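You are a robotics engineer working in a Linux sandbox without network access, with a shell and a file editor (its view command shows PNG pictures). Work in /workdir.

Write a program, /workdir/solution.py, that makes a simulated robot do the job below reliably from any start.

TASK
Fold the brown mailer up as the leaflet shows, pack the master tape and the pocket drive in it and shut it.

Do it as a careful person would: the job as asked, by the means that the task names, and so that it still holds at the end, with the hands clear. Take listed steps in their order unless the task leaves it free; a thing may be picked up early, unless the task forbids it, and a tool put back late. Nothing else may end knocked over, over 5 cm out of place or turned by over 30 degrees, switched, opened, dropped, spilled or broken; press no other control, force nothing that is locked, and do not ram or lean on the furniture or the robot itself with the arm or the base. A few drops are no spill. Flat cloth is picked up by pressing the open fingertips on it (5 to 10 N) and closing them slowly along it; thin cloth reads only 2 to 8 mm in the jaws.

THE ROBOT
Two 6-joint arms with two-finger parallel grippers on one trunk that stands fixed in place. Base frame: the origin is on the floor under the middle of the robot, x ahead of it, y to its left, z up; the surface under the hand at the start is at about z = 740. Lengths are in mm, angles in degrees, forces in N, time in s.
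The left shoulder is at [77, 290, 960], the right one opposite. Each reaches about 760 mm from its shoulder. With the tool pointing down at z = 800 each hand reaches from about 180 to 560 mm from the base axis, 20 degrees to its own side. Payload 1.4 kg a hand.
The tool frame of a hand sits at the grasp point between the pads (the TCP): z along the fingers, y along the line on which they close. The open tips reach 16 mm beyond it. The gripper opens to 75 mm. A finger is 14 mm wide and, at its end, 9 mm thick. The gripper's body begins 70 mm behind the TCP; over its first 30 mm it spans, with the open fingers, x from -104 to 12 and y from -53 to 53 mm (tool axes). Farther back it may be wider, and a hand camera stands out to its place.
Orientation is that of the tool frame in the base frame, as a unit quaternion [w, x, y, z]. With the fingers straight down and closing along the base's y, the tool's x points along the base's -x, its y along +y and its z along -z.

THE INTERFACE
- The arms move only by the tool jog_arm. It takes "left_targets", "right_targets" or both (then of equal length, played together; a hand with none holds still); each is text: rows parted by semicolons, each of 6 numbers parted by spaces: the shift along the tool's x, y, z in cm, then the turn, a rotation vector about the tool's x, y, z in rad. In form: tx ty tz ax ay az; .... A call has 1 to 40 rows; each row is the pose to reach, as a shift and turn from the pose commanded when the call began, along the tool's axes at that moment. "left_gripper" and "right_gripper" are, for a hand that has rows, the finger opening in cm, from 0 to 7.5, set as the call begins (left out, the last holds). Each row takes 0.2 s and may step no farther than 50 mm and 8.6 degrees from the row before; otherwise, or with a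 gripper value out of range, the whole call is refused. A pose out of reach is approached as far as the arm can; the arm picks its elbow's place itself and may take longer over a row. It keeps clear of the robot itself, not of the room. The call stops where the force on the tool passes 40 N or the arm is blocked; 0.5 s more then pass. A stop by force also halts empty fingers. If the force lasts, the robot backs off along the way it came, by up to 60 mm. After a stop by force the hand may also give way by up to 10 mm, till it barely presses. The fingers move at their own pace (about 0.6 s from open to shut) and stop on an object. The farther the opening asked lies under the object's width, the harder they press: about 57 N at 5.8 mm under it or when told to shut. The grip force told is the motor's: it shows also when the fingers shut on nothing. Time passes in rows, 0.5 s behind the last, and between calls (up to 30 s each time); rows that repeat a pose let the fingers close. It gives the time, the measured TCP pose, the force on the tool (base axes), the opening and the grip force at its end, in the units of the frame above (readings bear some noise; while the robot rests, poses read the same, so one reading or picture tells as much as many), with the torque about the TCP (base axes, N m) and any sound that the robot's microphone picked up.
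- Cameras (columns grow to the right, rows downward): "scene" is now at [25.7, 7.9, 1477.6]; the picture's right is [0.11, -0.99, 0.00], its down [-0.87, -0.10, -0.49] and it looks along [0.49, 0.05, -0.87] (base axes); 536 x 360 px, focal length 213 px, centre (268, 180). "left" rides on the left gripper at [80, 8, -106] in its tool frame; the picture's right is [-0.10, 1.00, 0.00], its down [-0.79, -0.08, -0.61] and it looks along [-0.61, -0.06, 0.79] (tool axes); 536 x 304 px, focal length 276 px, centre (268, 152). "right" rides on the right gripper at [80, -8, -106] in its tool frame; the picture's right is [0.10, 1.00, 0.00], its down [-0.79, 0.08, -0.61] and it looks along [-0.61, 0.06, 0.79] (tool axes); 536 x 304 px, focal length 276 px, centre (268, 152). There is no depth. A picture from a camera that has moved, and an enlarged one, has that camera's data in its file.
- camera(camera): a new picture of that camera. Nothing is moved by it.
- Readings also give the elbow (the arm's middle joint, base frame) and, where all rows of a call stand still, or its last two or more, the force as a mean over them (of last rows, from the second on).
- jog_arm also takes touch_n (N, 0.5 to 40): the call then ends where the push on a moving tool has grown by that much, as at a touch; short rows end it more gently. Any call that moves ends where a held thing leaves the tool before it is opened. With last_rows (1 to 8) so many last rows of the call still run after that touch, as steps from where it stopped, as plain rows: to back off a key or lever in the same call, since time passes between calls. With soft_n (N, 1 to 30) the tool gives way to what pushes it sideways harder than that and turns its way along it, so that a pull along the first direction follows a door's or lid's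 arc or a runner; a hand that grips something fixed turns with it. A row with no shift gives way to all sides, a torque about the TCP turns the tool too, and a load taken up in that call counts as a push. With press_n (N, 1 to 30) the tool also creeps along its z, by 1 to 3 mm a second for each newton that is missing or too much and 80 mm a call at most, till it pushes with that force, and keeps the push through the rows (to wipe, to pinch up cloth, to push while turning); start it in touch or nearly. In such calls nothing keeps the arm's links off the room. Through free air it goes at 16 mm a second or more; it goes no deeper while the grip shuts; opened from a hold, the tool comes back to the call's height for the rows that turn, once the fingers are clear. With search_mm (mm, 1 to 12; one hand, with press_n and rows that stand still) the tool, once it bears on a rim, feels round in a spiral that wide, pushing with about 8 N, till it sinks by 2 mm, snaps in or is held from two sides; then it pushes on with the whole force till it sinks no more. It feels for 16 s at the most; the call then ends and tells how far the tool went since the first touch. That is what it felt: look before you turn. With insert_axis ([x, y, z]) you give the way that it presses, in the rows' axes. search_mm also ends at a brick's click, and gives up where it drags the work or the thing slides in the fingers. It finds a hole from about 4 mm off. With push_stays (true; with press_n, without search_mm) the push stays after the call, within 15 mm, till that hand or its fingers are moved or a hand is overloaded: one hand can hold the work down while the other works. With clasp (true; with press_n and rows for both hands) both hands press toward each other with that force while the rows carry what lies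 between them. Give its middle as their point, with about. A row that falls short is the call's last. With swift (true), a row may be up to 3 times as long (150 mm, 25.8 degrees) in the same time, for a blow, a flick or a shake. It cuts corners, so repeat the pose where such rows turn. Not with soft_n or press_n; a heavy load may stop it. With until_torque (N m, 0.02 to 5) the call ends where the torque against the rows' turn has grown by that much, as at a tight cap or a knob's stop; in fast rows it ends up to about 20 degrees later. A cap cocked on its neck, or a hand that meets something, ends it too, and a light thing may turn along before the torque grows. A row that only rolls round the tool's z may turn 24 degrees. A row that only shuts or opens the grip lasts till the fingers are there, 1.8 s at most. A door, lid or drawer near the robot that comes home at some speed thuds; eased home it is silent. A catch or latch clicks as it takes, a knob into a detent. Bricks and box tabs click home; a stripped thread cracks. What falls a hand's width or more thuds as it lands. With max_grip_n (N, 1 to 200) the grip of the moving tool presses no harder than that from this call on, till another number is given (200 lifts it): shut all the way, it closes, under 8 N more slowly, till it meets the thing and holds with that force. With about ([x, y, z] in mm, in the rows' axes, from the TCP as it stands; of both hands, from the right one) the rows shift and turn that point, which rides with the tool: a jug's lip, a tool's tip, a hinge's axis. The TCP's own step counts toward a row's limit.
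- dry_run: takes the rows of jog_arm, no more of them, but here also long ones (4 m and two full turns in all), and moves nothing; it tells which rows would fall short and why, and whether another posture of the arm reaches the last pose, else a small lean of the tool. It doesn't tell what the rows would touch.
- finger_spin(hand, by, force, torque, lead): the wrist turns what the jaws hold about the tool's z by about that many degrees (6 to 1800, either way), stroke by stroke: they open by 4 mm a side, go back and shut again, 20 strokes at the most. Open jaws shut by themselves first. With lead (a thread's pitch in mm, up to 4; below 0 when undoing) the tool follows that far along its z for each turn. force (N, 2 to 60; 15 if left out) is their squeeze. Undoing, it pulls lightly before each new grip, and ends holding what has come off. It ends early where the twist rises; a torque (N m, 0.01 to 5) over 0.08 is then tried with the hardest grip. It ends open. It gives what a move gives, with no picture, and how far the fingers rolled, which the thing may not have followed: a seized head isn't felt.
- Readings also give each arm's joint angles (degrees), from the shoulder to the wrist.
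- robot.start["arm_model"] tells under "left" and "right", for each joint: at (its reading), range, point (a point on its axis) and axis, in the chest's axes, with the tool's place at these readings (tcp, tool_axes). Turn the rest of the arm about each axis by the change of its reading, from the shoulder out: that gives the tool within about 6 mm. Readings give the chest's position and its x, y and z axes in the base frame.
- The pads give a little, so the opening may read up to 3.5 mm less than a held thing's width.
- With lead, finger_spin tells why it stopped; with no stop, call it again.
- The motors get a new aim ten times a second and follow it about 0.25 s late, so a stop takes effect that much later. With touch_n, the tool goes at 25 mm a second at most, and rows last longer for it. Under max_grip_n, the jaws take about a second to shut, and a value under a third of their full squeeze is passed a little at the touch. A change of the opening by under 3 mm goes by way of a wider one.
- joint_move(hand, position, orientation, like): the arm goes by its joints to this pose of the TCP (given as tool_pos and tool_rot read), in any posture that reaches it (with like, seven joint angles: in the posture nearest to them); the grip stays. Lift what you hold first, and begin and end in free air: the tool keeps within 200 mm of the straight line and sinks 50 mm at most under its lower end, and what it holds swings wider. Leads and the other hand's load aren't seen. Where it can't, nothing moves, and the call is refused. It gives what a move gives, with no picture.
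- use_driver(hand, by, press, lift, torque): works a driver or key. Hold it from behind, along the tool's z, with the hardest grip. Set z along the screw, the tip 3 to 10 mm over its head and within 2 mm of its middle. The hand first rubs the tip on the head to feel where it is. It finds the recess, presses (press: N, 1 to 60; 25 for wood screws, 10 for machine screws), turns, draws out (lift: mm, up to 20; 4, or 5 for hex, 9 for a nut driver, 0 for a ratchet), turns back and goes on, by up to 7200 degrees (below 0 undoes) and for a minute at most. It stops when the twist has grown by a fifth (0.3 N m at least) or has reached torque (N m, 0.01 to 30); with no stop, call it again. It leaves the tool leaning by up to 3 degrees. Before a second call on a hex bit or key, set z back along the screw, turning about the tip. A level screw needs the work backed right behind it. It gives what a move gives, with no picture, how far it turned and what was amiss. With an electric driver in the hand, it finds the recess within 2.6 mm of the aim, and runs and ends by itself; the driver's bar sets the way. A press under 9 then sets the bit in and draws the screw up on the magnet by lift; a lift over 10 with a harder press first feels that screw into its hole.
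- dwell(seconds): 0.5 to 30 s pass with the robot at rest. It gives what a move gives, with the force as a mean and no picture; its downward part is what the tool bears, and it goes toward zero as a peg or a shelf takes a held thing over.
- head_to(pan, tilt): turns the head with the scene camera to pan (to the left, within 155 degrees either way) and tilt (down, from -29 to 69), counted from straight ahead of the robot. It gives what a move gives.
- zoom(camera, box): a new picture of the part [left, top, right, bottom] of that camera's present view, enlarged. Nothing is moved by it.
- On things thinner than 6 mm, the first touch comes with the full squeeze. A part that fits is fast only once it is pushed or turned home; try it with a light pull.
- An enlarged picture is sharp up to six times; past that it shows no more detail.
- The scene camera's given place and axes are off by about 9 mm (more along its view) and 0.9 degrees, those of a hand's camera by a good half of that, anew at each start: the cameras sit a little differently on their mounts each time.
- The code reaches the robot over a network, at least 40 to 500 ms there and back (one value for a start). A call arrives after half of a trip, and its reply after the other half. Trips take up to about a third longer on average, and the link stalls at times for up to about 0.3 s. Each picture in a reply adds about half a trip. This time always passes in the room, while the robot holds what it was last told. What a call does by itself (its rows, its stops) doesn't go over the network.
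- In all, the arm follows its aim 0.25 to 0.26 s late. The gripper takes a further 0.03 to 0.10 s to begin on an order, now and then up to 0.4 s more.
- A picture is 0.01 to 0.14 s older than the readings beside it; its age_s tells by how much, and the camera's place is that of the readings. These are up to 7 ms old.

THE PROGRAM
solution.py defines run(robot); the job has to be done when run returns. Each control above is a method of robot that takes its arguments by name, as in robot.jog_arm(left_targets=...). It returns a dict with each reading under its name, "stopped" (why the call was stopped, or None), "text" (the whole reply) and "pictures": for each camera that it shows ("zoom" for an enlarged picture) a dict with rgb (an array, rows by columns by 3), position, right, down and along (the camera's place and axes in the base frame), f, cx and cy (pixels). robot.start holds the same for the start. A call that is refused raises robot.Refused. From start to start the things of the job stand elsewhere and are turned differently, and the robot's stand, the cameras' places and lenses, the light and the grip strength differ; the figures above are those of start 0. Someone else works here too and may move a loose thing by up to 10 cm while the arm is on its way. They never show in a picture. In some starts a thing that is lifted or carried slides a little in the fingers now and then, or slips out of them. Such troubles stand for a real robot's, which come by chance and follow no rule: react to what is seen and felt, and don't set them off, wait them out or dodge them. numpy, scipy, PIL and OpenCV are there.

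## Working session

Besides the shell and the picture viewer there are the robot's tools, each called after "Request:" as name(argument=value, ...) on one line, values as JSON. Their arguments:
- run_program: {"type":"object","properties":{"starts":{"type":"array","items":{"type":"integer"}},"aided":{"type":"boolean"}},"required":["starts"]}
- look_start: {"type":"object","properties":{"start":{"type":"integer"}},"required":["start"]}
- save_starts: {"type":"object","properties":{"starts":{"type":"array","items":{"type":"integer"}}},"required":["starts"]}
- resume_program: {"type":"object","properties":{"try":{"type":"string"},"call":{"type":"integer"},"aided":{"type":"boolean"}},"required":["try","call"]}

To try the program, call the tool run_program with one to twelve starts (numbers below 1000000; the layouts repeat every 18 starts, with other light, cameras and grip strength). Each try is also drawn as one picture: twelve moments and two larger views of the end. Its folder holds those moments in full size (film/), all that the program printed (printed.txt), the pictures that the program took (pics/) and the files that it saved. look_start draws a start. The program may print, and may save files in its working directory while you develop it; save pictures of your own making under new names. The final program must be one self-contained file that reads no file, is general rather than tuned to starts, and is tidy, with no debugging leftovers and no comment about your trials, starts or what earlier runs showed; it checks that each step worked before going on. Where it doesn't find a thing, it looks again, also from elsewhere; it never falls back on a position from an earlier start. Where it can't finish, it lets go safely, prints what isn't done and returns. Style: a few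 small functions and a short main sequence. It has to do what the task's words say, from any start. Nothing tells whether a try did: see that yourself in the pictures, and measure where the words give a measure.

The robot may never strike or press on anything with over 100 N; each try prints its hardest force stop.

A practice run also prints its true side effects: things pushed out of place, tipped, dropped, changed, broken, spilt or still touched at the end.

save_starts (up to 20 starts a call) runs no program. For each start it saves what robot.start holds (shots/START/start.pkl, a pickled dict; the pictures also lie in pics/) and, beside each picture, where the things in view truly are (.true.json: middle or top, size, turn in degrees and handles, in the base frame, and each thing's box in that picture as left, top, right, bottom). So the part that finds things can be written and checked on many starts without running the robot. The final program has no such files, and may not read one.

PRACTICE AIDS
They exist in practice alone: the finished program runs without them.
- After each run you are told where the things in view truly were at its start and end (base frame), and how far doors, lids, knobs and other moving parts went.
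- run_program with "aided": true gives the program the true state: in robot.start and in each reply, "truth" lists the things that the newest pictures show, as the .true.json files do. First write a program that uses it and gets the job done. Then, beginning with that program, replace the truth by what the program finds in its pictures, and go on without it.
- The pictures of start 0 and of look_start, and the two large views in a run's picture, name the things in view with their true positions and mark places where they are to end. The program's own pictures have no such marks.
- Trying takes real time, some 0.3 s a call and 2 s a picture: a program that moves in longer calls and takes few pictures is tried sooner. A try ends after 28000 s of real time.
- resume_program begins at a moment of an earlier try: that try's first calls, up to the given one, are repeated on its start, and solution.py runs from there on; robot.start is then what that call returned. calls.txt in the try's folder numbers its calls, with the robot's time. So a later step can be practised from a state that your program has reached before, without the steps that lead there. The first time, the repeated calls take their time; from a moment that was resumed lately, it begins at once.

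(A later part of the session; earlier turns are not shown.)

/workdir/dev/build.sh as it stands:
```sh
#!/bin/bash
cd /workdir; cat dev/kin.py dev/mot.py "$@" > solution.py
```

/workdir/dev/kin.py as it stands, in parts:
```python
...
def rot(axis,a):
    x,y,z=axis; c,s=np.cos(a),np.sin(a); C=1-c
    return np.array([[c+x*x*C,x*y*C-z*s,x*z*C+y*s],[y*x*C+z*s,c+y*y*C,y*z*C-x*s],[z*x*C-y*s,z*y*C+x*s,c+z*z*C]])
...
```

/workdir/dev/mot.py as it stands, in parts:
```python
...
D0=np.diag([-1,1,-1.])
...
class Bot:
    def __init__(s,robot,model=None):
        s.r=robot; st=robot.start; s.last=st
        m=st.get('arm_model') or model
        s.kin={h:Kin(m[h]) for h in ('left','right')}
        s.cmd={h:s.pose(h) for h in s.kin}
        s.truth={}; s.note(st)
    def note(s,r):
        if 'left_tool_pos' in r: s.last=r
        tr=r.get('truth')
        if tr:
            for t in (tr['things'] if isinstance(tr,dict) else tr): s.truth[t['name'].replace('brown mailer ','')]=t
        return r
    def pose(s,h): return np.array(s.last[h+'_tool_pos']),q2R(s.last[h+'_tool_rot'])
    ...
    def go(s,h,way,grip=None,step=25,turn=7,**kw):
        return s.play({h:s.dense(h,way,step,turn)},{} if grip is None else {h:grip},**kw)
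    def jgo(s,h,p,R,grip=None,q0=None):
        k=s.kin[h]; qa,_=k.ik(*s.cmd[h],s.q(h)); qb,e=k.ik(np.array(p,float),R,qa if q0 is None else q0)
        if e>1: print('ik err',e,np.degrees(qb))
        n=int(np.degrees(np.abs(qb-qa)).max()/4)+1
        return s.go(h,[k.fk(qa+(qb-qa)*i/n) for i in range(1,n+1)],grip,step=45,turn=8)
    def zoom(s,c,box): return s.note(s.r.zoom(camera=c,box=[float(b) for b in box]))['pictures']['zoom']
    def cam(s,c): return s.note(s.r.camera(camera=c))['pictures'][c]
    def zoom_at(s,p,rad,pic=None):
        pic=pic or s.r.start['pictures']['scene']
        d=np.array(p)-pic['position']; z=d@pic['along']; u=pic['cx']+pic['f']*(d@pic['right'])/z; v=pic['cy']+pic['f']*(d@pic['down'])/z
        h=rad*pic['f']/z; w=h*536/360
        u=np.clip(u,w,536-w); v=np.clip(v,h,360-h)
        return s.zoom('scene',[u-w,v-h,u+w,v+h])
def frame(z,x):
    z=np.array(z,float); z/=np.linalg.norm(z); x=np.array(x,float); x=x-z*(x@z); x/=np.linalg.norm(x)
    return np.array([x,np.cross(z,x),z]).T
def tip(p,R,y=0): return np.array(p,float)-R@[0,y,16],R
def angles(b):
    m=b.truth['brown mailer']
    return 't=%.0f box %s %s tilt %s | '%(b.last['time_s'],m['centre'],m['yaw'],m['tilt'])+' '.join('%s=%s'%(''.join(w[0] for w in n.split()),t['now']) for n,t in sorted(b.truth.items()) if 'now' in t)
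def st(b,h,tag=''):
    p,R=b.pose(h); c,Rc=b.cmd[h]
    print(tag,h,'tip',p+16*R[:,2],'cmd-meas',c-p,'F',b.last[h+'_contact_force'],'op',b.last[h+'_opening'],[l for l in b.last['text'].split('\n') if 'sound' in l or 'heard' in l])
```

View /workdir/pics/s.png

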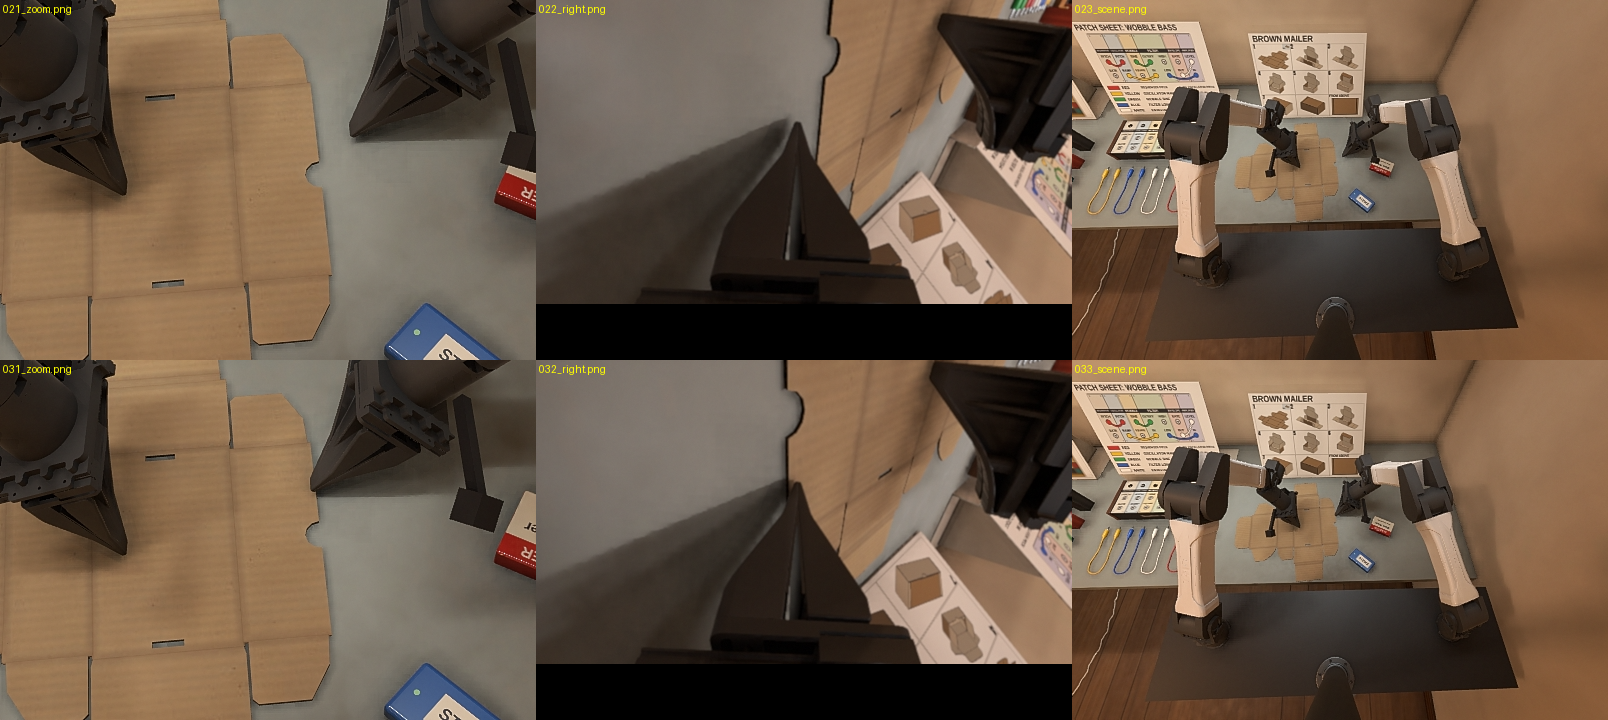

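```bash
cd /workdir; cat runs/005_start7/calls.txt | tail -8; head -12 runs/005_start7/printed.txt; python3 -c "
import pickle
d=pickle.load(open('shots/7/start.pkl','rb'))
open('dev/model.py','w').write('MODEL='+repr(d['arm_model'])+'\nSCENE0='+repr({k:(v.tolist() if hasattr(v,'tolist') else v) for k,v in d['pictures']['scene'].items() if k!='rgb'})+'\n')
"
python3 - <<'EOF'
s=open('/workdir/dev/mot.py').read()
s=s.replace("pic=pic or s.r.start['pictures']['scene']","pic=pic or {k:np.array(v) for k,v in SCENE0.items()}").replace("st.get('arm_model') or model","st.get('arm_model') or MODEL")
open('/workdir/dev/mot.py','w').write(s)
EOF
sed -i 's/dev\/kin.py dev\/mot.py/dev\/kin.py dev\/model.py dev\/mot.py/' dev/build.sh
cat > dev/e3.py <<'EOF'
import time
def run(robot):
    t0=time.time(); print(list(robot.start.keys()))
    b=Bot(robot)
    B=rot(Z,np.radians(4)); o=np.array([436,99,740.])
    W=lambda x,y,z: o+B@[x,y,z]
    RR=frame(B@[0,1,-1],-X)
    b.cmd['right']=tip(W(35,-90,-6),RR)
    def arc(a,r): a=np.radians(a); return tip(W(35,-52+10-r*np.cos(a),4+r*np.sin(a)),RR)
    for a,r in ((0,50),(10,52),(20,52),(35,50),(50,48),(70,48)):
        b.go('right',[arc(a,r)],step=5); st(b,'right',a); print(angles(b),time.time()-t0)
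    b.zoom_at(W(0,-60,0),130); print(time.time()-t0); b.cam('scene'); print(time.time()-t0)
    for a in (90,105,120,135):
        b.go('right',[arc(a-10,48),arc(a,48)],step=10); st(b,'right',a); print(angles(b),time.time()-t0)
        b.go('right',[arc(a-20,48),arc(a-40,48),arc(a-60,48),arc(20,48)],step=15); print('   back',angles(b),time.time()-t0)
        b.go('right',[arc(a-60,48),arc(a-40,48),arc(a-20,48)],step=15)
    b.go('right',[arc(80,48),arc(60,48),arc(40,48),arc(20,48)],step=15)
    for i in range(3): b.note(robot.dwell(seconds=5)); print(angles(b),time.time()-t0)
EOF
dev/build.sh dev/e3.py
```

```text
22 24.4 s jog_arm
23 25.3 s jog_arm
24 26.2 s jog_arm
25 27.1 s jog_arm
26 28.2 s jog_arm
27 28.4 s zoom
28 28.7 s camera
29 29.0 s camera
 left tip [433.6 123.4 762.6] cmd-meas [ 0.7  0.6 -2.6] F [-1.9, 1.0, 2.7] op 0.0 []
12 left tip [432.8 124.5 753.6] cmd-meas [ 1.5 -0.5 -1.6] F [-4.0, 0.8, 1.6] op 0.0 []
8 left tip [432.7 124.7 750.2] cmd-meas [ 1.6 -0.7 -2.2] F [-0.6, 0.6, 0.9] op 0.0 []
4 left tip [433.1 123.3 746.2] cmd-meas [ 1.2  0.7 -2.2] F [-5.6, 2.1, 2.3] op 0.0 []
0 left tip [433.8 124.3 746.2] cmd-meas [ 0.5 -0.3 -6.2] F [-1.1, -0.1, 2.1] op 0.0 []
-4 left tip [433.8 124.4 745.8] cmd-meas [ 0.5 -0.5 -9.8] F [0.5, 0.5, 4.4] op 0.0 []
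-8 left tip [433.5 123.3 745.2] cmd-meas [  0.8   0.5 -13.1] F [-3.5, 1.5, 6.0] op 0.0 []
-12 left tip [433.2 122.6 744.6] cmd-meas [  1.    1.2 -16.5] F [-7.0, 2.6, 8.9] op 0.0 []
20 right tip [480.9 -32.6 763.1] cmd-meas [-0.6 -0.6 -3.1] F [-7.2, -0.5, 1.7] op 0.1 []
12 right tip [480.2 -33.3 754.2] cmd-meas [ 0.1  0.1 -2.2] F [-1.9, -0.8, 0.5] op 0.1 []
8 right tip [480.  -33.5 749.4] cmd-meas [ 0.3  0.3 -1.4] F [-2.6, -0.4, 1.7] op 0.1 []
4 right tip [479.7 -33.7 746.2] cmd-meas [ 0.6  0.5 -2.2] F [-0.8, 0.5, 0.6] op 0.1 []
```

Request:
resume_program(try="005_start7", call=29, aided=true)

```text
start 7: the program ran to its end; ended at 80 s after 24 calls; force stops 0; side effects: mailer is still touched; picture: runs/006_start7/film.png
truly, at the start (base frame, mm): brown mailer middle [436.0, 99.0, 742.0], turned 4.0 degrees; master tape middle [427.0, -185.0, 748.0], turned 63.0 degrees; brown mailer inside top [436.0, 103.0, 743.0], turned 4.0 degrees; pocket drive middle [292.0, -99.0, 748.0], turned -133.0 degrees; green synth lead middle [328.0, 462.0, 743.0]; red synth lead middle [328.0, 551.0, 743.0]; brown mailer left front ear middle [340.0, 11.0, 742.0], turned to -0.0 degrees (shut 90.0, open 0.0); green plug middle [423.0, 483.0, 746.0], turned -90.0 degrees; green plug middle [423.0, 441.0, 746.0], turned -90.0 degrees; red plug middle [423.0, 530.0, 746.0], turned -90.0 degrees; red plug middle [423.0, 572.0, 746.0], turned -90.0 degrees; brown mailer tuck flap middle [418.0, 337.0, 741.0], turned to 0.0 degrees (shut 90.0, open 0.0); brown mailer front wall middle [442.0, 18.0, 742.0], turned to -0.0 degrees (shut 90.0, open 0.0); white plug middle [424.0, 619.0, 746.0], turned -90.0 degrees; brown mailer left wall top middle [289.0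, 88.0, 742.0], turned to -0.0 degrees (shut 90.0, open 0.0); brown mailer left lid wing middle [330.0, 254.0, 742.0], turned to -0.0 degrees (shut 90.0, open 0.0)
truly, at the end (base frame, mm): brown mailer middle [436.0, 98.0, 741.0], turned 4.0 degrees; master tape middle [427.0, -185.0, 748.0], turned 63.0 degrees; brown mailer inside top [436.0, 102.0, 743.0], turned 4.0 degrees; pocket drive middle [292.0, -99.0, 748.0], turned -133.0 degrees; brown mailer front wall middle [443.0, 17.0, 741.0], turned to -0.0 degrees (shut 90.0, open 0.0); brown mailer back wall middle [430.0, 180.0, 741.0], turned to 0.0 degrees (shut 90.0, open 0.0); brown mailer right front ear middle [545.0, 26.0, 741.0], turned to 0.0 degrees (shut 90.0, open 0.0); brown mailer right back ear middle [533.0, 186.0, 741.0], turned to 0.0 degrees (shut 90.0, open 0.0); brown mailer left back ear middle [328.0, 171.0, 741.0], turned to 0.0 degrees (shut 90.0, open 0.0); brown mailer right outer wall middle [550.0, 107.0, 742.0], turned to 0.0 degrees (shut 90.0, open 0.0); brown mailer left outer wall middle [323.0, 90.0, 742.0], turned to 0.0 degrees (shut 90.0, open 0.0); brown mailer lid middle [424.0, 260.0, 741.0], turned to -0.0 degrees (shut 90.0, open 0.0); brown mailer left front ear middle [340.0, 10.0, 741.0], turned to 0.0 degrees (shut 90.0, open 0.0); brown mailer right wall top middle [584.0, 109.0, 742.0], turned to -0.0 degrees (shut 90.0, open 0.0); brown mailer left wall top middle [289.0, 87.0, 742.0], turned to -0.0 degrees (shut 90.0, open 0.0); brown mailer right lid wing middle [518.0, 267.0, 741.0], turned to 0.0 degrees (shut 90.0, open 0.0)
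truly, parts that move: brown mailer left front ear turns from 90 (shut) to 0 (open) degrees: -0 at the start, -0 to -0 on the way, 0 at the end; brown mailer tuck flap turns from 90 (shut) to 0 (open) degrees: 0 at the start, 0 to 0 on the way, 0 at the end; brown mailer front wall turns from 90 (shut) to 0 (open) degrees: -0 at the start, -0 to -0 on the way, -0 at the end; brown mailer left wall top turns from 90 (shut) to 0 (open) degrees: -0 at the start, -0 to -0 on the way, -0 at the end; brown mailer left lid wing turns from 90 (shut) to 0 (open) degrees: -0 at the start, -0 to -0 on the way, 0 at the end; brown mailer back wall turns from 90 (shut) to 0 (open) degrees: -0 at the start, -0 to -0 on the way, 0 at the end; brown mailer left back ear turns from 90 (shut) to 0 (open) degrees: -0 at the start, -0 to -0 on the way, 0 at the end; brown mailer right back ear turns from 90 (shut) to 0 (open) degrees: -0 at the start, -0 to -0 on the way, 0 at the end
. ] F [2.1, -0.4, -1.0] op 0.0 []
t=36 box [436.0, 99.0, 741.0] 4.0 tilt 0 | bw=0.0 fw=-0.0 lbe=0.0 lfe=0.0 llw=0.0 low=0.0 lwt=-0.0 l=-0.0 rbe=0.0 rfe=0.0 rlw=0.0 row=0.0 38.4452269077301
40.482426166534424
43.11057949066162
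90 right tip [475.   59.1 795.2] cmd-meas [-1.1  0.6 -3.1] F [-4.0, -2.1, 0.6] op 0.0 []
t=38 box [436.0, 99.0, 741.0] 4.0 tilt 0 | bw=0.0 fw=-0.0 lbe=0.0 lfe=0.0 llw=0.0 low=0.0 lwt=-0.0 l=-0.0 rbe=0.0 rfe=0.0 rlw=0.0 row=0.0 rwt=-0.0 48.75062417984009
   back t=40 box [436.0, 99.0, 741.0] 4.0 tilt 0 | bw=0.0 fw=-0.0 lbe=0.0 lfe=0.0 llw=0.0 low=0.0 lwt=-0.0 l=-0.0 rbe=0.0 rfe=0.0 rlw=0.0 row=0.0 rwt=-0.0 58.59680700302124
105 right tip [472.3  71.4 791.8] cmd-meas [ 0.7  0.6 -1.4] F [-6.2, -2.5, 0.6] op 0.0 []
t=44 box [436.0, 99.0, 741.0] 4.0 tilt 0 | bw=0.0 fw=-0.0 lbe=0.0 lfe=0.0 llw=0.0 low=0.0 lwt=-0.0 l=-0.0 rbe=0.0 rfe=0.0 rlw=0.0 row=0.0 rwt=-0.0 73.97362995147705
   back t=46 box [436.0, 99.0, 741.0] 4.0 tilt 0 | bw=0.0 fw=-0.0 lbe=0.0 lfe=0.0 llw=0.0 low=0.0 lwt=-0.0 l=-0.0 rbe=0.0 rfe=0.0 rlw=0.0 row=0.0 rwt=-0.0 84.5462372303009
120 right tip [471.7  82.1 786.9] cmd-meas [ 0.5  1.4 -1.3] F [-1.1, -1.1, -0.3] op 0.0 []
t=49 box [436.0, 99.0, 741.0] 4.0 tilt 0 | bw=0.0 fw=-0.0 lbe=0.0 lfe=0.0 llw=0.0 low=0.0 lwt=-0.0 l=-0.0 rbe=0.0 rfe=0.0 riw=-0.0 rlw=0.0 row=0.0 rwt=-0.0 100.51309490203857
   back t=52 box [436.0, 99.0, 741.0] 4.0 tilt 0 | bw=0.0 fw=-0.0 lbe=0.0 lfe=0.0 llw=0.0 low=0.0 lwt=-0.0 l=-0.0 rbe=0.0 rfe=0.0 riw=-0.0 rlw=0.0 row=0.0 rwt=-0.0 106.98860096931458
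135 right tip [470.3  91.9 779.4] cmd-meas [ 1.2  1.5 -1.4] F [-2.8, -1.8, 0.8] op 0.0 []
t=55 box [436.0, 98.0, 741.0] 4.0 tilt 0 | bw=0.0 fw=-0.0 lbe=0.0 lfe=0.0 llw=0.0 low=0.0 lwt=-0.0 l=-0.0 rbe=0.0 rfe=0.0 riw=-0.0 rlw=0.0 row=0.0 rwt=-0.0 118.44947385787964
   back t=58 box [436.0, 98.0, 741.0] 4.0 tilt 0 | bw=0.0 fw=-0.0 lbe=0.0 lfe=0.0 llw=0.0 low=0.0 lwt=-0.0 l=-0.0 rbe=0.0 rfe=0.0 riw=-0.0 rlw=0.0 row=0.0 rwt=-0.0 124.06445169448853
t=68 box [436.0, 98.0, 741.0] 4.0 tilt 0 | bw=0.0 fw=-0.0 lbe=0.0 lfe=0.0 llw=0.0 low=0.0 lwt=-0.0 l=-0.0 rbe=0.0 rfe=0.0 riw=-0.0 rlw=0.0 row=0.0 rwt=-0.0 154.7230842113495
t=74 box [436.0, 98.0, 741.0] 4.0 tilt 0 | bw=0.0 fw=-0.0 lbe=0.0 lfe=0.0 llw=0.0 low=0.0 lwt=-0.0 l=-0.0 rbe=0.0 rfe=0.0 riw=-0.0 rlw=0.0 row=0.0 rwt=-0.0 165.55219721794128
t=80 box [436.0, 98.0, 741.0] 4.0 tilt 0 | bw=0.0 fw=-0.0 lbe=0.0 lfe=0.0 llw=0.0 low=0.0 lwt=-0.0 l=-0.0 rbe=0.0 rfe=0.0 riw=-0.0 rlw=0.0 row=0.0 rwt=-0.0 176.5911202430725
```

```bash
cd /workdir; ls runs; cat runs/006*/printed.txt | cut -c1-220
```

```text
002_start7
003_start7
004_start7
005_start7
006_start7
['stopped', 'text', 'time_s', 'left_tool_pos', 'left_tool_rot', 'left_contact_force', 'left_wrist_torque', 'left_opening', 'left_grasp_force', 'left_joint angles', 'left_elbow', 'right_tool_pos', 'right_tool_rot', 'right
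0 right tip [481.4  -1.7 746.7] cmd-meas [-4.  11.4 -2.7] F [5.0, -3.2, 0.2] op 0.0 []
t=30 box [436.0, 99.0, 741.0] 4.0 tilt 0 | bw=0.0 fw=-0.0 lbe=0.0 lfe=0.0 llw=0.0 low=0.0 lwt=-0.0 l=-0.0 rbe=0.0 rfe=0.0 rlw=0.0 row=0.0 6.901735305786133
10 right tip [480.6  -0.5 749.3] cmd-meas [-3.1  8.9  3.6] F [3.4, -1.2, -2.5] op 0.0 []
t=31 box [436.0, 99.0, 741.0] 4.0 tilt 0 | bw=0.0 fw=-0.0 lbe=0.0 lfe=0.0 llw=0.0 low=0.0 lwt=-0.0 l=-0.0 rbe=0.0 rfe=0.0 rlw=0.0 row=0.0 12.472188472747803
20 right tip [476.7   7.3 755. ] cmd-meas [0.5 3.3 6.6] F [0.4, 0.4, -0.8] op 0.0 []
t=32 box [436.0, 99.0, 741.0] 4.0 tilt 0 | bw=0.0 fw=-0.0 lbe=0.0 lfe=0.0 llw=0.0 low=0.0 lwt=-0.0 l=-0.0 rbe=0.0 rfe=0.0 rlw=0.0 row=0.0 17.506786823272705
35 right tip [476.3  14.8 767.3] cmd-meas [0.4 3.8 5.3] F [-1.6, -0.4, 0.8] op 0.0 []
t=34 box [436.0, 99.0, 741.0] 4.0 tilt 0 | bw=0.0 fw=-0.0 lbe=0.0 lfe=0.0 llw=0.0 low=0.0 lwt=-0.0 l=-0.0 rbe=0.0 rfe=0.0 rlw=0.0 row=0.0 23.619658708572388
50 right tip [475.5  26.7 777.2] cmd-meas [0.5 2.  3.5] F [8.0, 2.1, -2.7] op 0.0 []
t=35 box [436.0, 99.0, 741.0] 4.0 tilt 0 | bw=0.0 fw=-0.0 lbe=0.0 lfe=0.0 llw=0.0 low=0.0 lwt=-0.0 l=-0.0 rbe=0.0 rfe=0.0 rlw=0.0 row=0.0 30.645554780960083
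70 right tip [473.6  41.5 786.1] cmd-meas [1.4 1.7 3. ] F [2.1, -0.4, -1.0] op 0.0 []
t=36 box [436.0, 99.0, 741.0] 4.0 tilt 0 | bw=0.0 fw=-0.0 lbe=0.0 lfe=0.0 llw=0.0 low=0.0 lwt=-0.0 l=-0.0 rbe=0.0 rfe=0.0 rlw=0.0 row=0.0 38.4452269077301
40.482426166534424
43.11057949066162
90 right tip [475.   59.1 795.2] cmd-meas [-1.1  0.6 -3.1] F [-4.0, -2.1, 0.6] op 0.0 []
t=38 box [436.0, 99.0, 741.0] 4.0 tilt 0 | bw=0.0 fw=-0.0 lbe=0.0 lfe=0.0 llw=0.0 low=0.0 lwt=-0.0 l=-0.0 rbe=0.0 rfe=0.0 rlw=0.0 row=0.0 rwt=-0.0 48.75062417984009
   back t=40 box [436.0, 99.0, 741.0] 4.0 tilt 0 | bw=0.0 fw=-0.0 lbe=0.0 lfe=0.0 llw=0.0 low=0.0 lwt=-0.0 l=-0.0 rbe=0.0 rfe=0.0 rlw=0.0 row=0.0 rwt=-0.0 58.59680700302124
105 right tip [472.3  71.4 791.8] cmd-meas [ 0.7  0.6 -1.4] F [-6.2, -2.5, 0.6] op 0.0 []
t=44 box [436.0, 99.0, 741.0] 4.0 tilt 0 | bw=0.0 fw=-0.0 lbe=0.0 lfe=0.0 llw=0.0 low=0.0 lwt=-0.0 l=-0.0 rbe=0.0 rfe=0.0 rlw=0.0 row=0.0 rwt=-0.0 73.97362995147705
   back t=46 box [436.0, 99.0, 741.0] 4.0 tilt 0 | bw=0.0 fw=-0.0 lbe=0.0 lfe=0.0 llw=0.0 low=0.0 lwt=-0.0 l=-0.0 rbe=0.0 rfe=0.0 rlw=0.0 row=0.0 rwt=-0.0 84.5462372303009
120 right tip [471.7  82.1 786.9] cmd-meas [ 0.5  1.4 -1.3] F [-1.1, -1.1, -0.3] op 0.0 []
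t=49 box [436.0, 99.0, 741.0] 4.0 tilt 0 | bw=0.0 fw=-0.0 lbe=0.0 lfe=0.0 llw=0.0 low=0.0 lwt=-0.0 l=-0.0 rbe=0.0 rfe=0.0 riw=-0.0 rlw=0.0 row=0.0 rwt=-0.0 100.51309490203857
   back t=52 box [436.0, 99.0, 741.0] 4.0 tilt 0 | bw=0.0 fw=-0.0 lbe=0.0 lfe=0.0 llw=0.0 low=0.0 lwt=-0.0 l=-0.0 rbe=0.0 rfe=0.0 riw=-0.0 rlw=0.0 row=0.0 rwt=-0.0 106.98860096931458
135 right tip [470.3  91.9 779.4] cmd-meas [ 1.2  1.5 -1.4] F [-2.8, -1.8, 0.8] op 0.0 []
t=55 box [436.0, 98.0, 741.0] 4.0 tilt 0 | bw=0.0 fw=-0.0 lbe=0.0 lfe=0.0 llw=0.0 low=0.0 lwt=-0.0 l=-0.0 rbe=0.0 rfe=0.0 riw=-0.0 rlw=0.0 row=0.0 rwt=-0.0 118.44947385787964
   back t=58 box [436.0, 98.0, 741.0] 4.0 tilt 0 | bw=0.0 fw=-0.0 lbe=0.0 lfe=0.0 llw=0.0 low=0.0 lwt=-0.0 l=-0.0 rbe=0.0 rfe=0.0 riw=-0.0 rlw=0.0 row=0.0 rwt=-0.0 124.06445169448853
t=68 box [436.0, 98.0, 741.0] 4.0 tilt 0 | bw=0.0 fw=-0.0 lbe=0.0 lfe=0.0 llw=0.0 low=0.0 lwt=-0.0 l=-0.0 rbe=0.0 rfe=0.0 riw=-0.0 rlw=0.0 row=0.0 rwt=-0.0 154.7230842113495
t=74 box [436.0, 98.0, 741.0] 4.0 tilt 0 | bw=0.0 fw=-0.0 lbe=0.0 lfe=0.0 llw=0.0 low=0.0 lwt=-0.0 l=-0.0 rbe=0.0 rfe=0.0 riw=-0.0 rlw=0.0 row=0.0 rwt=-0.0 165.55219721794128
t=80 box [436.0, 98.0, 741.0] 4.0 tilt 0 | bw=0.0 fw=-0.0 lbe=0.0 lfe=0.0 llw=0.0 low=0.0 lwt=-0.0 l=-0.0 rbe=0.0 rfe=0.0 riw=-0.0 rlw=0.0 row=0.0 rwt=-0.0 176.5911202430725
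```

```bash
cd /workdir; cat > dev/t2.py <<'EOF'
import json,numpy as np
np.set_printoptions(precision=1,suppress=True,linewidth=200)
S=[]
for s in range(18):
    th={}
    for c in ['scene','left','right']:
        for t in json.load(open(f'shots/{s}/pics/000_{c}.true.json'))['things']: th[t['name']]=t
    pts={}
    for n,t in th.items():
        if n.startswith('brown'):
            for k in ('centre','pivot','top'):
                if k in t: pts[n[13:]+':'+k]=np.array(t[k],float)
            if 'handles' in t: pts[n[13:]+':h']=np.array(t['handles'][0],float)
    S.append([pts,np.radians(th['brown mailer']['yaw']),pts[':centre'][:2].copy()])
for it in range(10):
    L={}
    for pts,a,o in S:
        R=np.array([[np.cos(a),-np.sin(a)],[np.sin(a),np.cos(a)]])
        for k,p in pts.items(): L.setdefault(k,[]).append(np.r_[R.T@(p[:2]-o),p[2]-740])
    M={k:np.mean(v,0) for k,v in L.items()}
    for s in S:
        A=np.array([M[k][:2] for k in s[0]]);B=np.array([p[:2] for p in s[0].values()])
        a=A-A.mean(0);b=B-B.mean(0); s[1]=np.arctan2((a[:,0]*b[:,1]-a[:,1]*b[:,0]).sum(),(a*b).sum())
        R=np.array([[np.cos(s[1]),-np.sin(s[1])],[np.sin(s[1]),np.cos(s[1])]]); s[2]=B.mean(0)-R@A.mean(0)
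for k in sorted(M): print(k,M[k],len(L[k]),np.std(L[k],0))
json.dump([[*s[2],np.degrees(s[1])] for s in S],open('dev/true_poses.json','w'))
print([np.round([*s[2],np.degrees(s[1])],1).tolist() for s in S])
EOF
python3 dev/t2.py
cat > dev/e4.py <<'EOF'
def run(robot):
    b=Bot(robot)
    B=rot(Z,np.radians(4)); o=np.array([436,99,740.])
    W=lambda x,y,z: o+B@[x,y,z]
    for p in [(-125,-20),(0,-20),(125,-20),(-70,170),(70,170)]: b.zoom_at(W(*p,0),105)
EOF
dev/build.sh dev/e4.py
```

```text
:centre [-0.  -0.1  1.6] 18 [0.3 0.3 0.5]
back wall:centre [ 0.1 81.9  1.5] 15 [0.2 0.2 0.5]
back wall:pivot [ 0.2 51.4  1.4] 15 [0.3 0.3 0.5]
front wall:centre [  0.1 -81.8   1.6] 16 [0.3 0.3 0.5]
front wall:pivot [ -0.  -51.5   1.6] 16 [0.2 0.3 0.5]
inside:top [0.2 3.9 3. ] 18 [0.3 0.2 0. ]
left back ear:centre [-102.6   80.4    1.4] 12 [0.4 0.2 0.5]
left back ear:h [-119.4   76.6    1.4] 12 [0.3 0.3 0.5]
left back ear:pivot [-79.9  82.6   1.4] 12 [0.3 0.2 0.5]
left front ear:centre [-102.6  -80.7    1.5] 13 [0.3 0.2 0.5]
left front ear:h [-119.4  -76.8    1.5] 13 [0.2 0.2 0.5]
left front ear:pivot [-80.1 -83.    1.5] 13 [0.3 0.3 0.5]
left inner wall:centre [-180.7   -0.     1.5] 10 [0.3 0.2 0.5]
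left inner wall:h [-203.1   -0.1    1.5] 10 [0.3 0.3 0.5]
left inner wall:pivot [-151.1   -0.1    1.5] 10 [0.3 0.3 0.5]
left lid wing:centre [-94.2 162.4   1.7] 7 [0.2 0.2 0.5]
left lid wing:h [-116.   172.3    1.7] 7 [0.3 0.2 0.5]
left lid wing:pivot [-72.  160.6   1.7] 7 [0.2 0.3 0.5]
left outer wall:centre [-113.9   -0.     1.6] 14 [0.3 0.3 0.5]
left outer wall:pivot [-83.3  -0.2   1.6] 14 [0.3 0.3 0.5]
left wall top:centre [-147.9    0.     1.5] 11 [0.3 0.2 0.5]
left wall top:pivot [-144.4   -0.2    1.5] 11 [0.3 0.2 0.5]
lid:centre [  0.  162.3   1.7] 9 [0.3 0.3 0.5]
lid:pivot [  0.  112.3   1.7] 9 [0.2 0.3 0.5]
right back ear:centre [102.4  80.5   1.5] 15 [0.3 0.3 0.5]
right back ear:h [119.4  76.6   1.5] 15 [0.2 0.2 0.5]
right back ear:pivot [80.  82.7  1.5] 15 [0.2 0.3 0.5]
right front ear:centre [102.5 -80.5   1.5] 15 [0.3 0.2 0.5]
right front ear:h [119.4 -76.9   1.6] 15 [0.2 0.2 0.5]
right front ear:pivot [ 79.7 -82.9   1.5] 15 [0.3 0.2 0.5]
right inner wall:centre [180.8  -0.1   1.4] 12 [0.3 0.3 0.5]
right inner wall:h [203.1  -0.1   1.2] 12 [0.4 0.2 0.4]
right inner wall:pivot [151.   -0.2   1.5] 12 [0.3 0.2 0.5]
right lid wing:centre [ 94.4 162.5   1.4] 9 [0.3 0.2 0.5]
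right lid wing:h [115.9 172.2   1.4] 9 [0.2 0.2 0.5]
right lid wing:pivot [ 72.1 160.6   1.6] 9 [0.3 0.4 0.5]
right outer wall:centre [114.   -0.1   1.6] 16 [0.3 0.3 0.5]
right outer wall:pivot [83.3 -0.2  1.6] 16 [0.3 0.2 0.5]
right wall top:centre [147.7  -0.1   1.5] 13 [0.2 0.3 0.5]
right wall top:pivot [144.3  -0.    1.5] 13 [0.2 0.2 0.5]
tuck flap:centre [ -0.1 238.7   1.2] 4 [0.2 0.2 0.4]
tuck flap:h [  0.1 258.4   1. ] 4 [0.2 0.3 0. ]
tuck flap:pivot [  0.  212.2   1.5] 4 [0.2 0.2 0.5]
[[475.7, 83.0, -15.6], [296.3, 112.9, 177.8], [424.7, 170.4, -146.2], [310.7, 95.6, 53.7], [279.6, 91.6, -73.4], [426.4, 33.8, -124.4], [357.1, 152.6, -126.4], [436.1, 99.2, 4.4], [328.0, -67.6, -125.5], [417.4, 42.7, -104.2], [430.2, 67.8, -70.3], [358.0, 8.9, -102.5], [378.1, 2.2, -79.7], [320.1, -24.9, -100.8], [363.4, 100.5, 27.5], [367.4, 123.0, -21.8], [253.9, -24.3, -52.8], [396.9, 154.1, -116.3]]
```

Request:
run_program(starts=[7])

```text
start 7: the program ran to its end; ended at 2 s after 5 calls; force stops 0; side effects: none; picture: runs/007_start7/film.png
truly, at the start (base frame, mm): brown mailer middle [436.0, 99.0, 742.0], turned 4.0 degrees; master tape middle [427.0, -185.0, 748.0], turned 63.0 degrees; brown mailer inside top [436.0, 103.0, 743.0], turned 4.0 degrees; pocket drive middle [292.0, -99.0, 748.0], turned -133.0 degrees; green synth lead middle [328.0, 462.0, 743.0]; red synth lead middle [328.0, 551.0, 743.0]; brown mailer left front ear middle [340.0, 11.0, 742.0], turned to -0.0 degrees (shut 90.0, open 0.0); green plug middle [423.0, 483.0, 746.0], turned -90.0 degrees; green plug middle [423.0, 441.0, 746.0], turned -90.0 degrees; red plug middle [423.0, 530.0, 746.0], turned -90.0 degrees; red plug middle [423.0, 572.0, 746.0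], turned -90.0 degrees; brown mailer tuck flap middle [418.0, 337.0, 741.0], turned to 0.0 degrees (shut 90.0, open 0.0); brown mailer front wall middle [442.0, 18.0, 742.0], turned to -0.0 degrees (shut 90.0, open 0.0); white plug middle [424.0, 619.0, 746.0], turned -90.0 degrees; brown mailer left wall top middle [289.0, 88.0, 742.0], turned to -0.0 degrees (shut 90.0, open 0.0); brown mailer left lid wing middle [330.0, 254.0, 742.0], turned to -0.0 degrees (shut 90.0, open 0.0)
truly, at the end (base frame, mm): brown mailer middle [436.0, 99.0, 742.0], turned 4.0 degrees; master tape middle [427.0, -185.0, 748.0], turned 63.0 degrees; brown mailer inside top [436.0, 103.0, 743.0], turned 4.0 degrees; pocket drive middle [292.0, -99.0, 748.0], turned -133.0 degrees; green synth lead middle [328.0, 462.0, 743.0]; red synth lead middle [328.0, 551.0, 743.0]; brown mailer left front ear middle [340.0, 11.0, 742.0], turned to -0.0 degrees (shut 90.0, open 0.0); green plug middle [423.0, 483.0, 746.0], turned -90.0 degrees; green plug middle [423.0, 441.0, 746.0], turned -90.0 degrees; red plug middle [423.0, 530.0, 746.0], turned -90.0 degrees; red plug middle [423.0, 572.0, 746.0], turned -90.0 degrees; brown mailer tuck flap middle [418.0, 337.0, 741.0], turned to 0.0 degrees (shut 90.0, open 0.0); brown mailer front wall middle [442.0, 18.0, 742.0], turned to -0.0 degrees (shut 90.0, open 0.0); white plug middle [424.0, 619.0, 746.0], turned -90.0 degrees; brown mailer left wall top middle [289.0, 88.0, 742.0], turned to -0.0 degrees (shut 90.0, open 0.0); brown mailer left lid wing middle [330.0, 254.0, 742.0], turned to -0.0 degrees (shut 90.0, open 0.0)
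truly, parts that move: brown mailer left front ear turns from 90 (shut) to 0 (open) degrees: -0 at the start, -0 to -0 on the way, -0 at the end; brown mailer tuck flap turns from 90 (shut) to 0 (open) degrees: 0 at the start, 0 to 0 on the way, 0 at the end; brown mailer front wall turns from 90 (shut) to 0 (open) degrees: -0 at the start, -0 to -0 on the way, -0 at the end; brown mailer left wall top turns from 90 (shut) to 0 (open) degrees: -0 at the start, -0 to -0 on the way, -0 at the end; brown mailer left lid wing turns from 90 (shut) to 0 (open) degrees: -0 at the start, -0 to -0 on the way, -0 at the end
```

```bash
cd /workdir; cat > dev/t3.py <<'EOF'
import json,numpy as np,cv2,glob
from PIL import Image,ImageDraw
x,y,a=json.load(open('dev/true_poses.json'))[7]; a=np.radians(a)
s=4
gx,gy=np.meshgrid(np.arange(-225,225,1/s),np.arange(280,-125,-1/s))
P=np.stack([x+np.cos(a)*gx-np.sin(a)*gy,y+np.sin(a)*gx+np.cos(a)*gy,gx*0+743],-1)
out=np.zeros(gx.shape+(3,),np.uint8)
for f in sorted(glob.glob('runs/007*/pics/*zoom.png')):
    c=json.load(open(f[:-3]+'json')); d=P-c['position']; z=d@c['along']
    u=c['cx']+c['f']*(d@c['right'])/z-.5; v=c['cy']+c['f']*(d@c['down'])/z-.5
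    im=cv2.remap(np.array(Image.open(f).convert('RGB')),u.astype('f4'),v.astype('f4'),cv2.INTER_CUBIC)
    m=(u>3)&(u<532)&(v>3)&(v<356); out[m]=im[m]
Image.fromarray(out).save('pics/rect.png'); print(out.shape)
EOF
python3 dev/t3.py
```

```text
(1620, 1800, 3)
```

View /workdir/pics/rect.png

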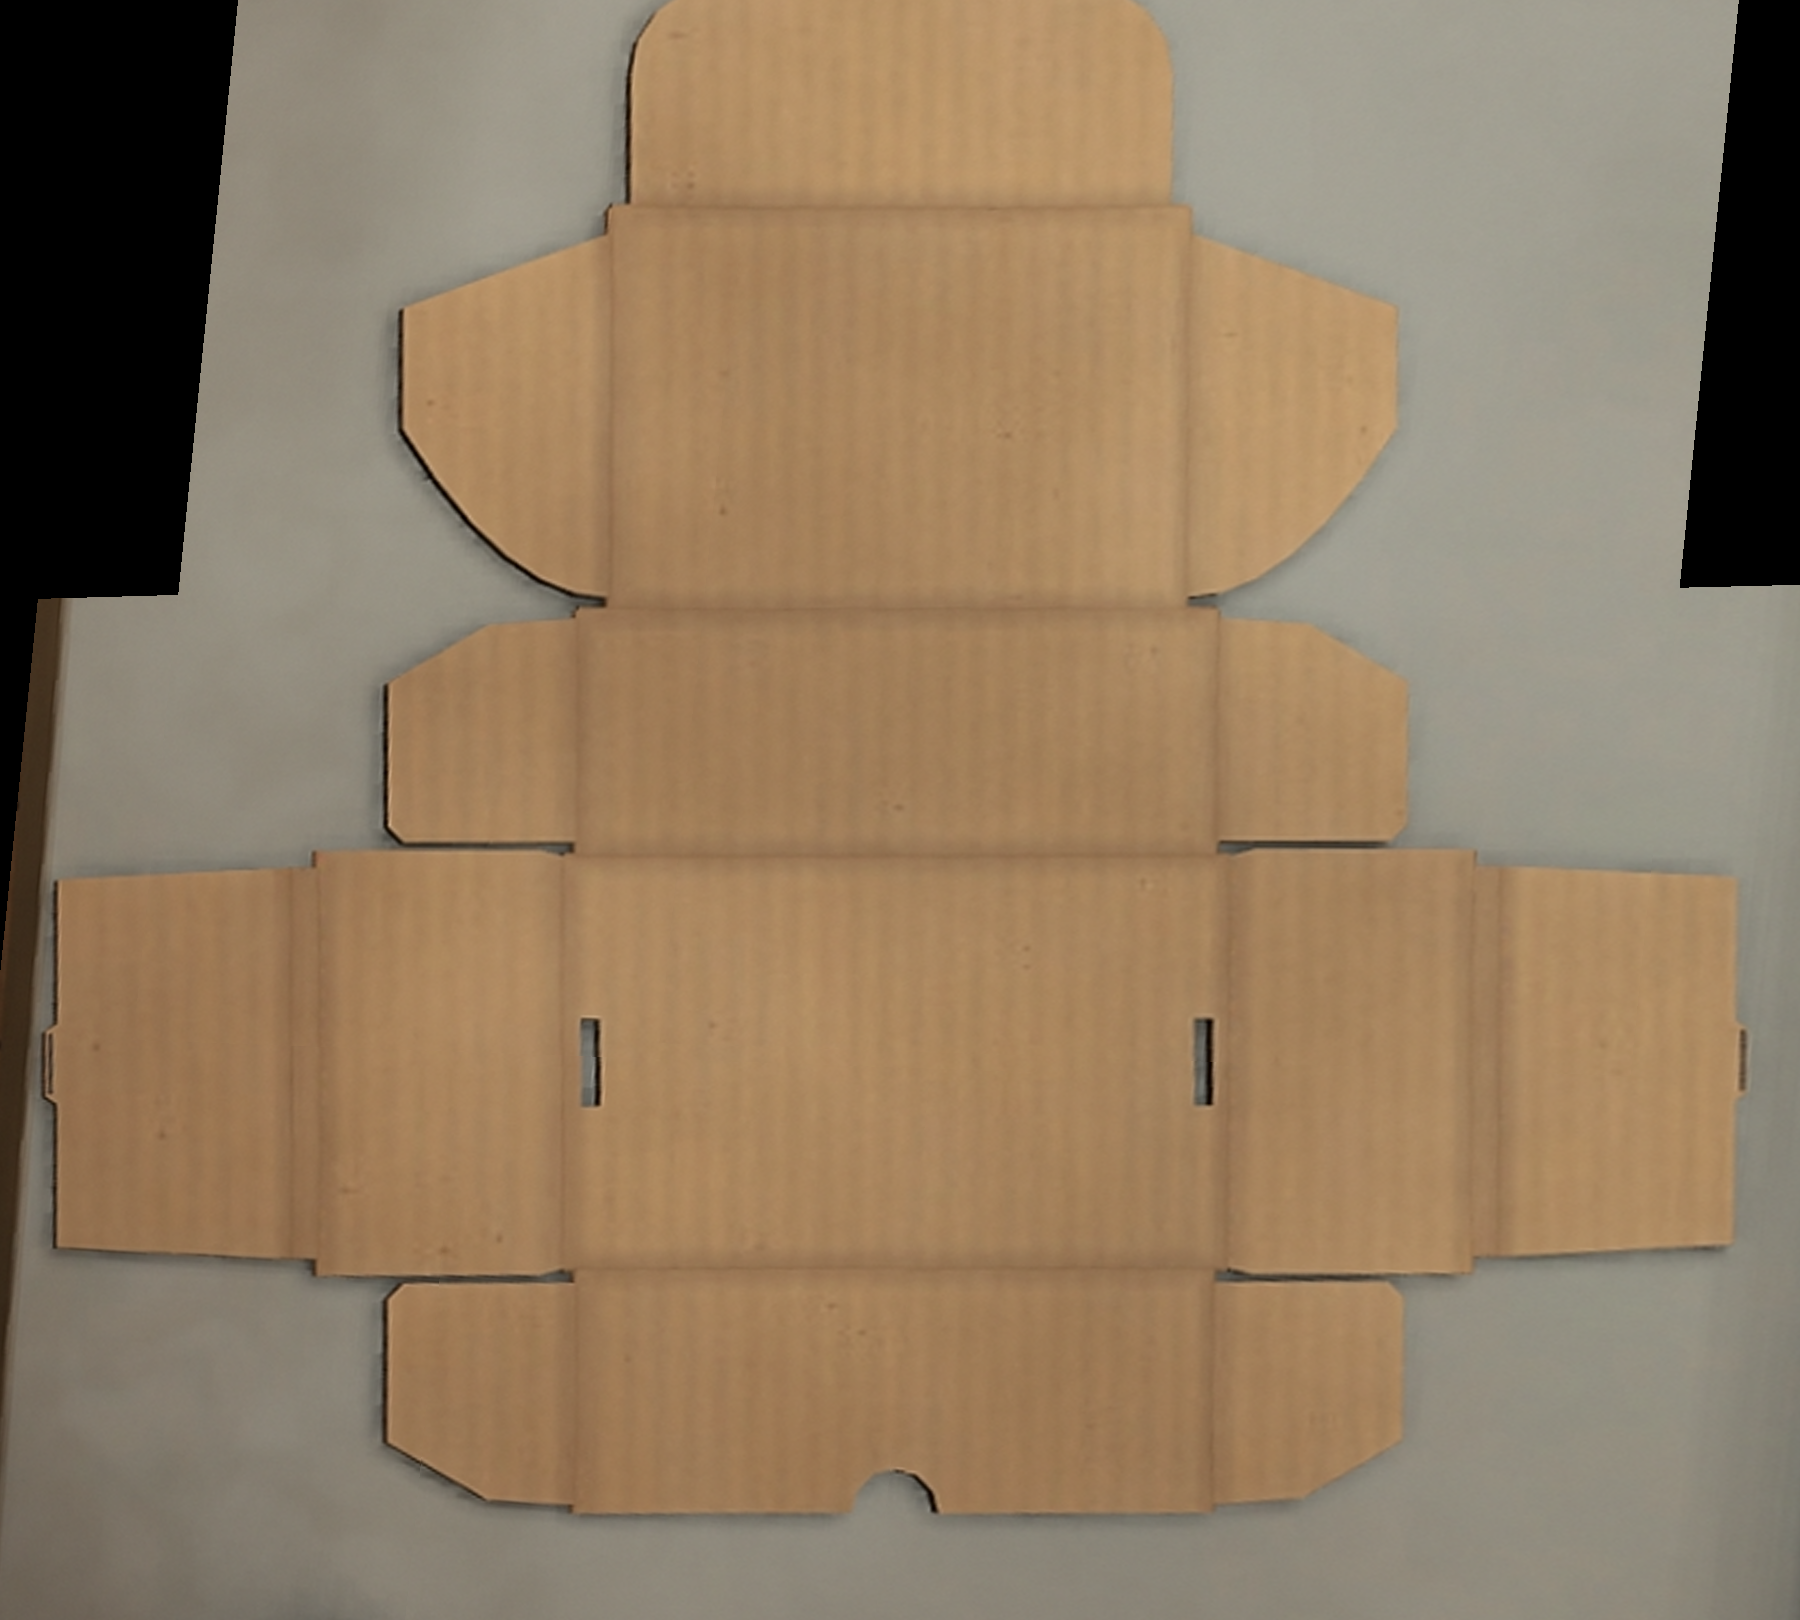

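```bash
cd /workdir; cat >> dev/mot.py <<'EOF'
def handpic(b,h):
    p,R=b.pose(h); s=1 if h=='left' else -1
    return dict(position=p+R@[80,8*s,-106],right=R@[-.1*s,1,0],down=R@[-.79,-.08*s,-.61],along=R@[-.61,-.06*s,.79],f=276.2,cx=268,cy=152)
def proj(pic,p):
    d=np.array(p)-pic['position']; z=d@pic['along']; return np.stack([pic['cx']+pic['f']*(d@pic['right'])/z,pic['cy']+pic['f']*(d@pic['down'])/z],-1)
def hzoom(b,h,p,k):
    u,v=proj(handpic(b,h),p); w,hh=268/k,152/k; u=np.clip(u,w,536-w); v=np.clip(v,hh,304-hh)
    return b.zoom(h,[u-w,v-hh,u+w,v+hh])
EOF
cat > dev/e5.py <<'EOF'
def run(robot):
    b=Bot(robot)
    RL=frame([1,0,-0.85],-X)
    b.jgo('right',*tip([450,-30,800],D0,0),30)
    b.jgo('left',[340,-22,900],RL,75)
    b.go('left',[([340,-22,765],RL)]); st(b,'left'); print(handpic(b,'left'))
    first=True
    for al,be,ro in [(0,0,0),(20,0,0),(45,0,0),(62,0,0),(0,0,90),(30,0,90),(-25,0,90)]:
        R=rot(X,np.radians(al))@rot(Z,np.radians(ro))@D0
        y=-15 if ro==0 else 0
        g=30 if ro==0 else 0
        b.go('right',[tip([450,-28,760],R,y),tip([450,-28,748],R,y),tip([450,-28,742],R,y),tip([450,-28,738],R,y)],g,turn=8.5)
        p,Rm=b.pose('right'); print(al,ro,p+Rm@[0,y,16],b.last['right_contact_force'])
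        if first: b.cam('left'); first=False
        hzoom(b,'left',[450,-28,750],3.5)
        b.go('right',[tip([450,-28,760],R,y)])
EOF
dev/build.sh dev/e5.py
```

```text
(no output)
```

Request:
run_program(starts=[7])

```text
start 7: the program ran to its end; ended at 35 s after 25 calls; force stops 0; side effects: none; picture: runs/008_start7/film.png
truly, at the start (base frame, mm): brown mailer middle [436.0, 99.0, 742.0], turned 4.0 degrees; master tape middle [427.0, -185.0, 748.0], turned 63.0 degrees; brown mailer inside top [436.0, 103.0, 743.0], turned 4.0 degrees; pocket drive middle [292.0, -99.0, 748.0], turned -133.0 degrees; green synth lead middle [328.0, 462.0, 743.0]; red synth lead middle [328.0, 551.0, 743.0]; brown mailer left front ear middle [340.0, 11.0, 742.0], turned to -0.0 degrees (shut 90.0, open 0.0); green plug middle [423.0, 483.0, 746.0], turned -90.0 degrees; green plug middle [423.0, 441.0, 746.0], turned -90.0 degrees; red plug middle [423.0, 530.0, 746.0], turned -90.0 degrees; red plug middle [423.0, 572.0, 746.0], turned -90.0 degrees; brown mailer tuck flap middle [418.0, 337.0, 741.0], turned to 0.0 degrees (shut 90.0, open 0.0); brown mailer front wall middle [442.0, 18.0, 742.0], turned to -0.0 degrees (shut 90.0, open 0.0); white plug middle [424.0, 619.0, 746.0], turned -90.0 degrees; brown mailer left wall top middle [289.0, 88.0, 742.0], turned to -0.0 degrees (shut 90.0, open 0.0); brown mailer left lid wing middle [330.0, 254.0, 742.0], turned to -0.0 degrees (shut 90.0, open 0.0)
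truly, at the end (base frame, mm): brown mailer middle [436.0, 99.0, 742.0], turned 4.0 degrees; master tape middle [427.0, -185.0, 748.0], turned 63.0 degrees; brown mailer inside top [436.0, 103.0, 743.0], turned 4.0 degrees; pocket drive middle [292.0, -99.0, 748.0], turned -133.0 degrees; brown mailer left front ear middle [340.0, 11.0, 742.0], turned to -0.0 degrees (shut 90.0, open 0.0); brown mailer front wall middle [442.0, 18.0, 742.0], turned to -0.0 degrees (shut 90.0, open 0.0); brown mailer left outer wall middle [322.0, 90.0, 742.0], turned to -0.0 degrees (shut 90.0, open 0.0); brown mailer left wall top middle [289.0, 88.0, 742.0], turned to -0.0 degrees (shut 90.0, open 0.0); brown mailer right front ear middle [544.0, 26.0, 742.0], turned to -0.0 degrees (shut 90.0, open 0.0); brown mailer left inner wall middle [256.0, 85.0, 742.0], turned to -0.0 degrees (shut 90.0, open 0.0); brown mailer left back ear middle [328.0, 172.0, 742.0], turned to -0.0 degrees (shut 90.0, open 0.0); brown mailer back wall middle [430.0, 181.0, 742.0], turned to -0.0 degrees (shut 90.0, open 0.0); brown mailer right outer wall middle [550.0, 108.0, 742.0], turned to -0.0 degrees (shut 90.0, open 0.0); brown mailer right wall top middle [583.0, 110.0, 742.0], turned to -0.0 degrees (shut 90.0, open 0.0); brown mailer left lid wing middle [330.0, 254.0, 742.0], turned to -0.0 degrees (shut 90.0, open 0.0); brown mailer right inner wall middle [616.0, 113.0, 742.0], turned to -0.0 degrees (shut 90.0, open 0.0)
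truly, parts that move: brown mailer left front ear turns from 90 (shut) to 0 (open) degrees: -0 at the start, -0 to -0 on the way, -0 at the end; brown mailer tuck flap turns from 90 (shut) to 0 (open) degrees: 0 at the start, 0 to 0 on the way, 0 at the end; brown mailer front wall turns from 90 (shut) to 0 (open) degrees: -0 at the start, -0 to -0 on the way, -0 at the end; brown mailer left wall top turns from 90 (shut) to 0 (open) degrees: -0 at the start, -0 to -0 on the way, -0 at the end; brown mailer left lid wing turns from 90 (shut) to 0 (open) degrees: -0 at the start, -0 to -0 on the way, -0 at the end; brown mailer right front ear turns from 90 (shut) to 0 (open) degrees: -0 at the start, -0 to -0 on the way, -0 at the end; brown mailer right outer wall turns from 90 (shut) to 0 (open) degrees: -0 at the start, -0 to -0 on the way, -0 at the end; brown mailer left outer wall turns from 90 (shut) to 0 (open) degrees: -0 at the start, -0 to -0 on the way, -0 at the end
 left tip [374.6  38.9 777.7] cmd-meas [-23.1 -59.4 -23.8] F [-0.1, 0.6, 0.7] op 75.1 []
{'position': array([231.2,  39.3, 805.7]), 'right': array([0. , 1. , 0.2]), 'down': array([ 0.1, -0.2,  1. ]), 'along': array([ 1. , -0. , -0.1]), 'f': 276.2, 'cx': 268, 'cy': 152}
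0 0 [448.4 -33.  749.6] [2.0, -0.9, 3.8]
20 0 [452.6 -27.2 743.8] [-0.4, -0.3, 2.0]
45 0 [452.9 -28.3 746. ] [0.6, 0.1, 3.5]
62 0 [451.1 -26.9 746.8] [-3.0, -1.0, 3.1]
0 90 [452.5 -27.7 742.3] [-2.4, -2.6, 1.0]
30 90 [452.6 -27.6 743.7] [-4.5, -2.7, 5.1]
-25 90 [449.  -28.  759.7] [-4.8, -4.8, 0.9]
```

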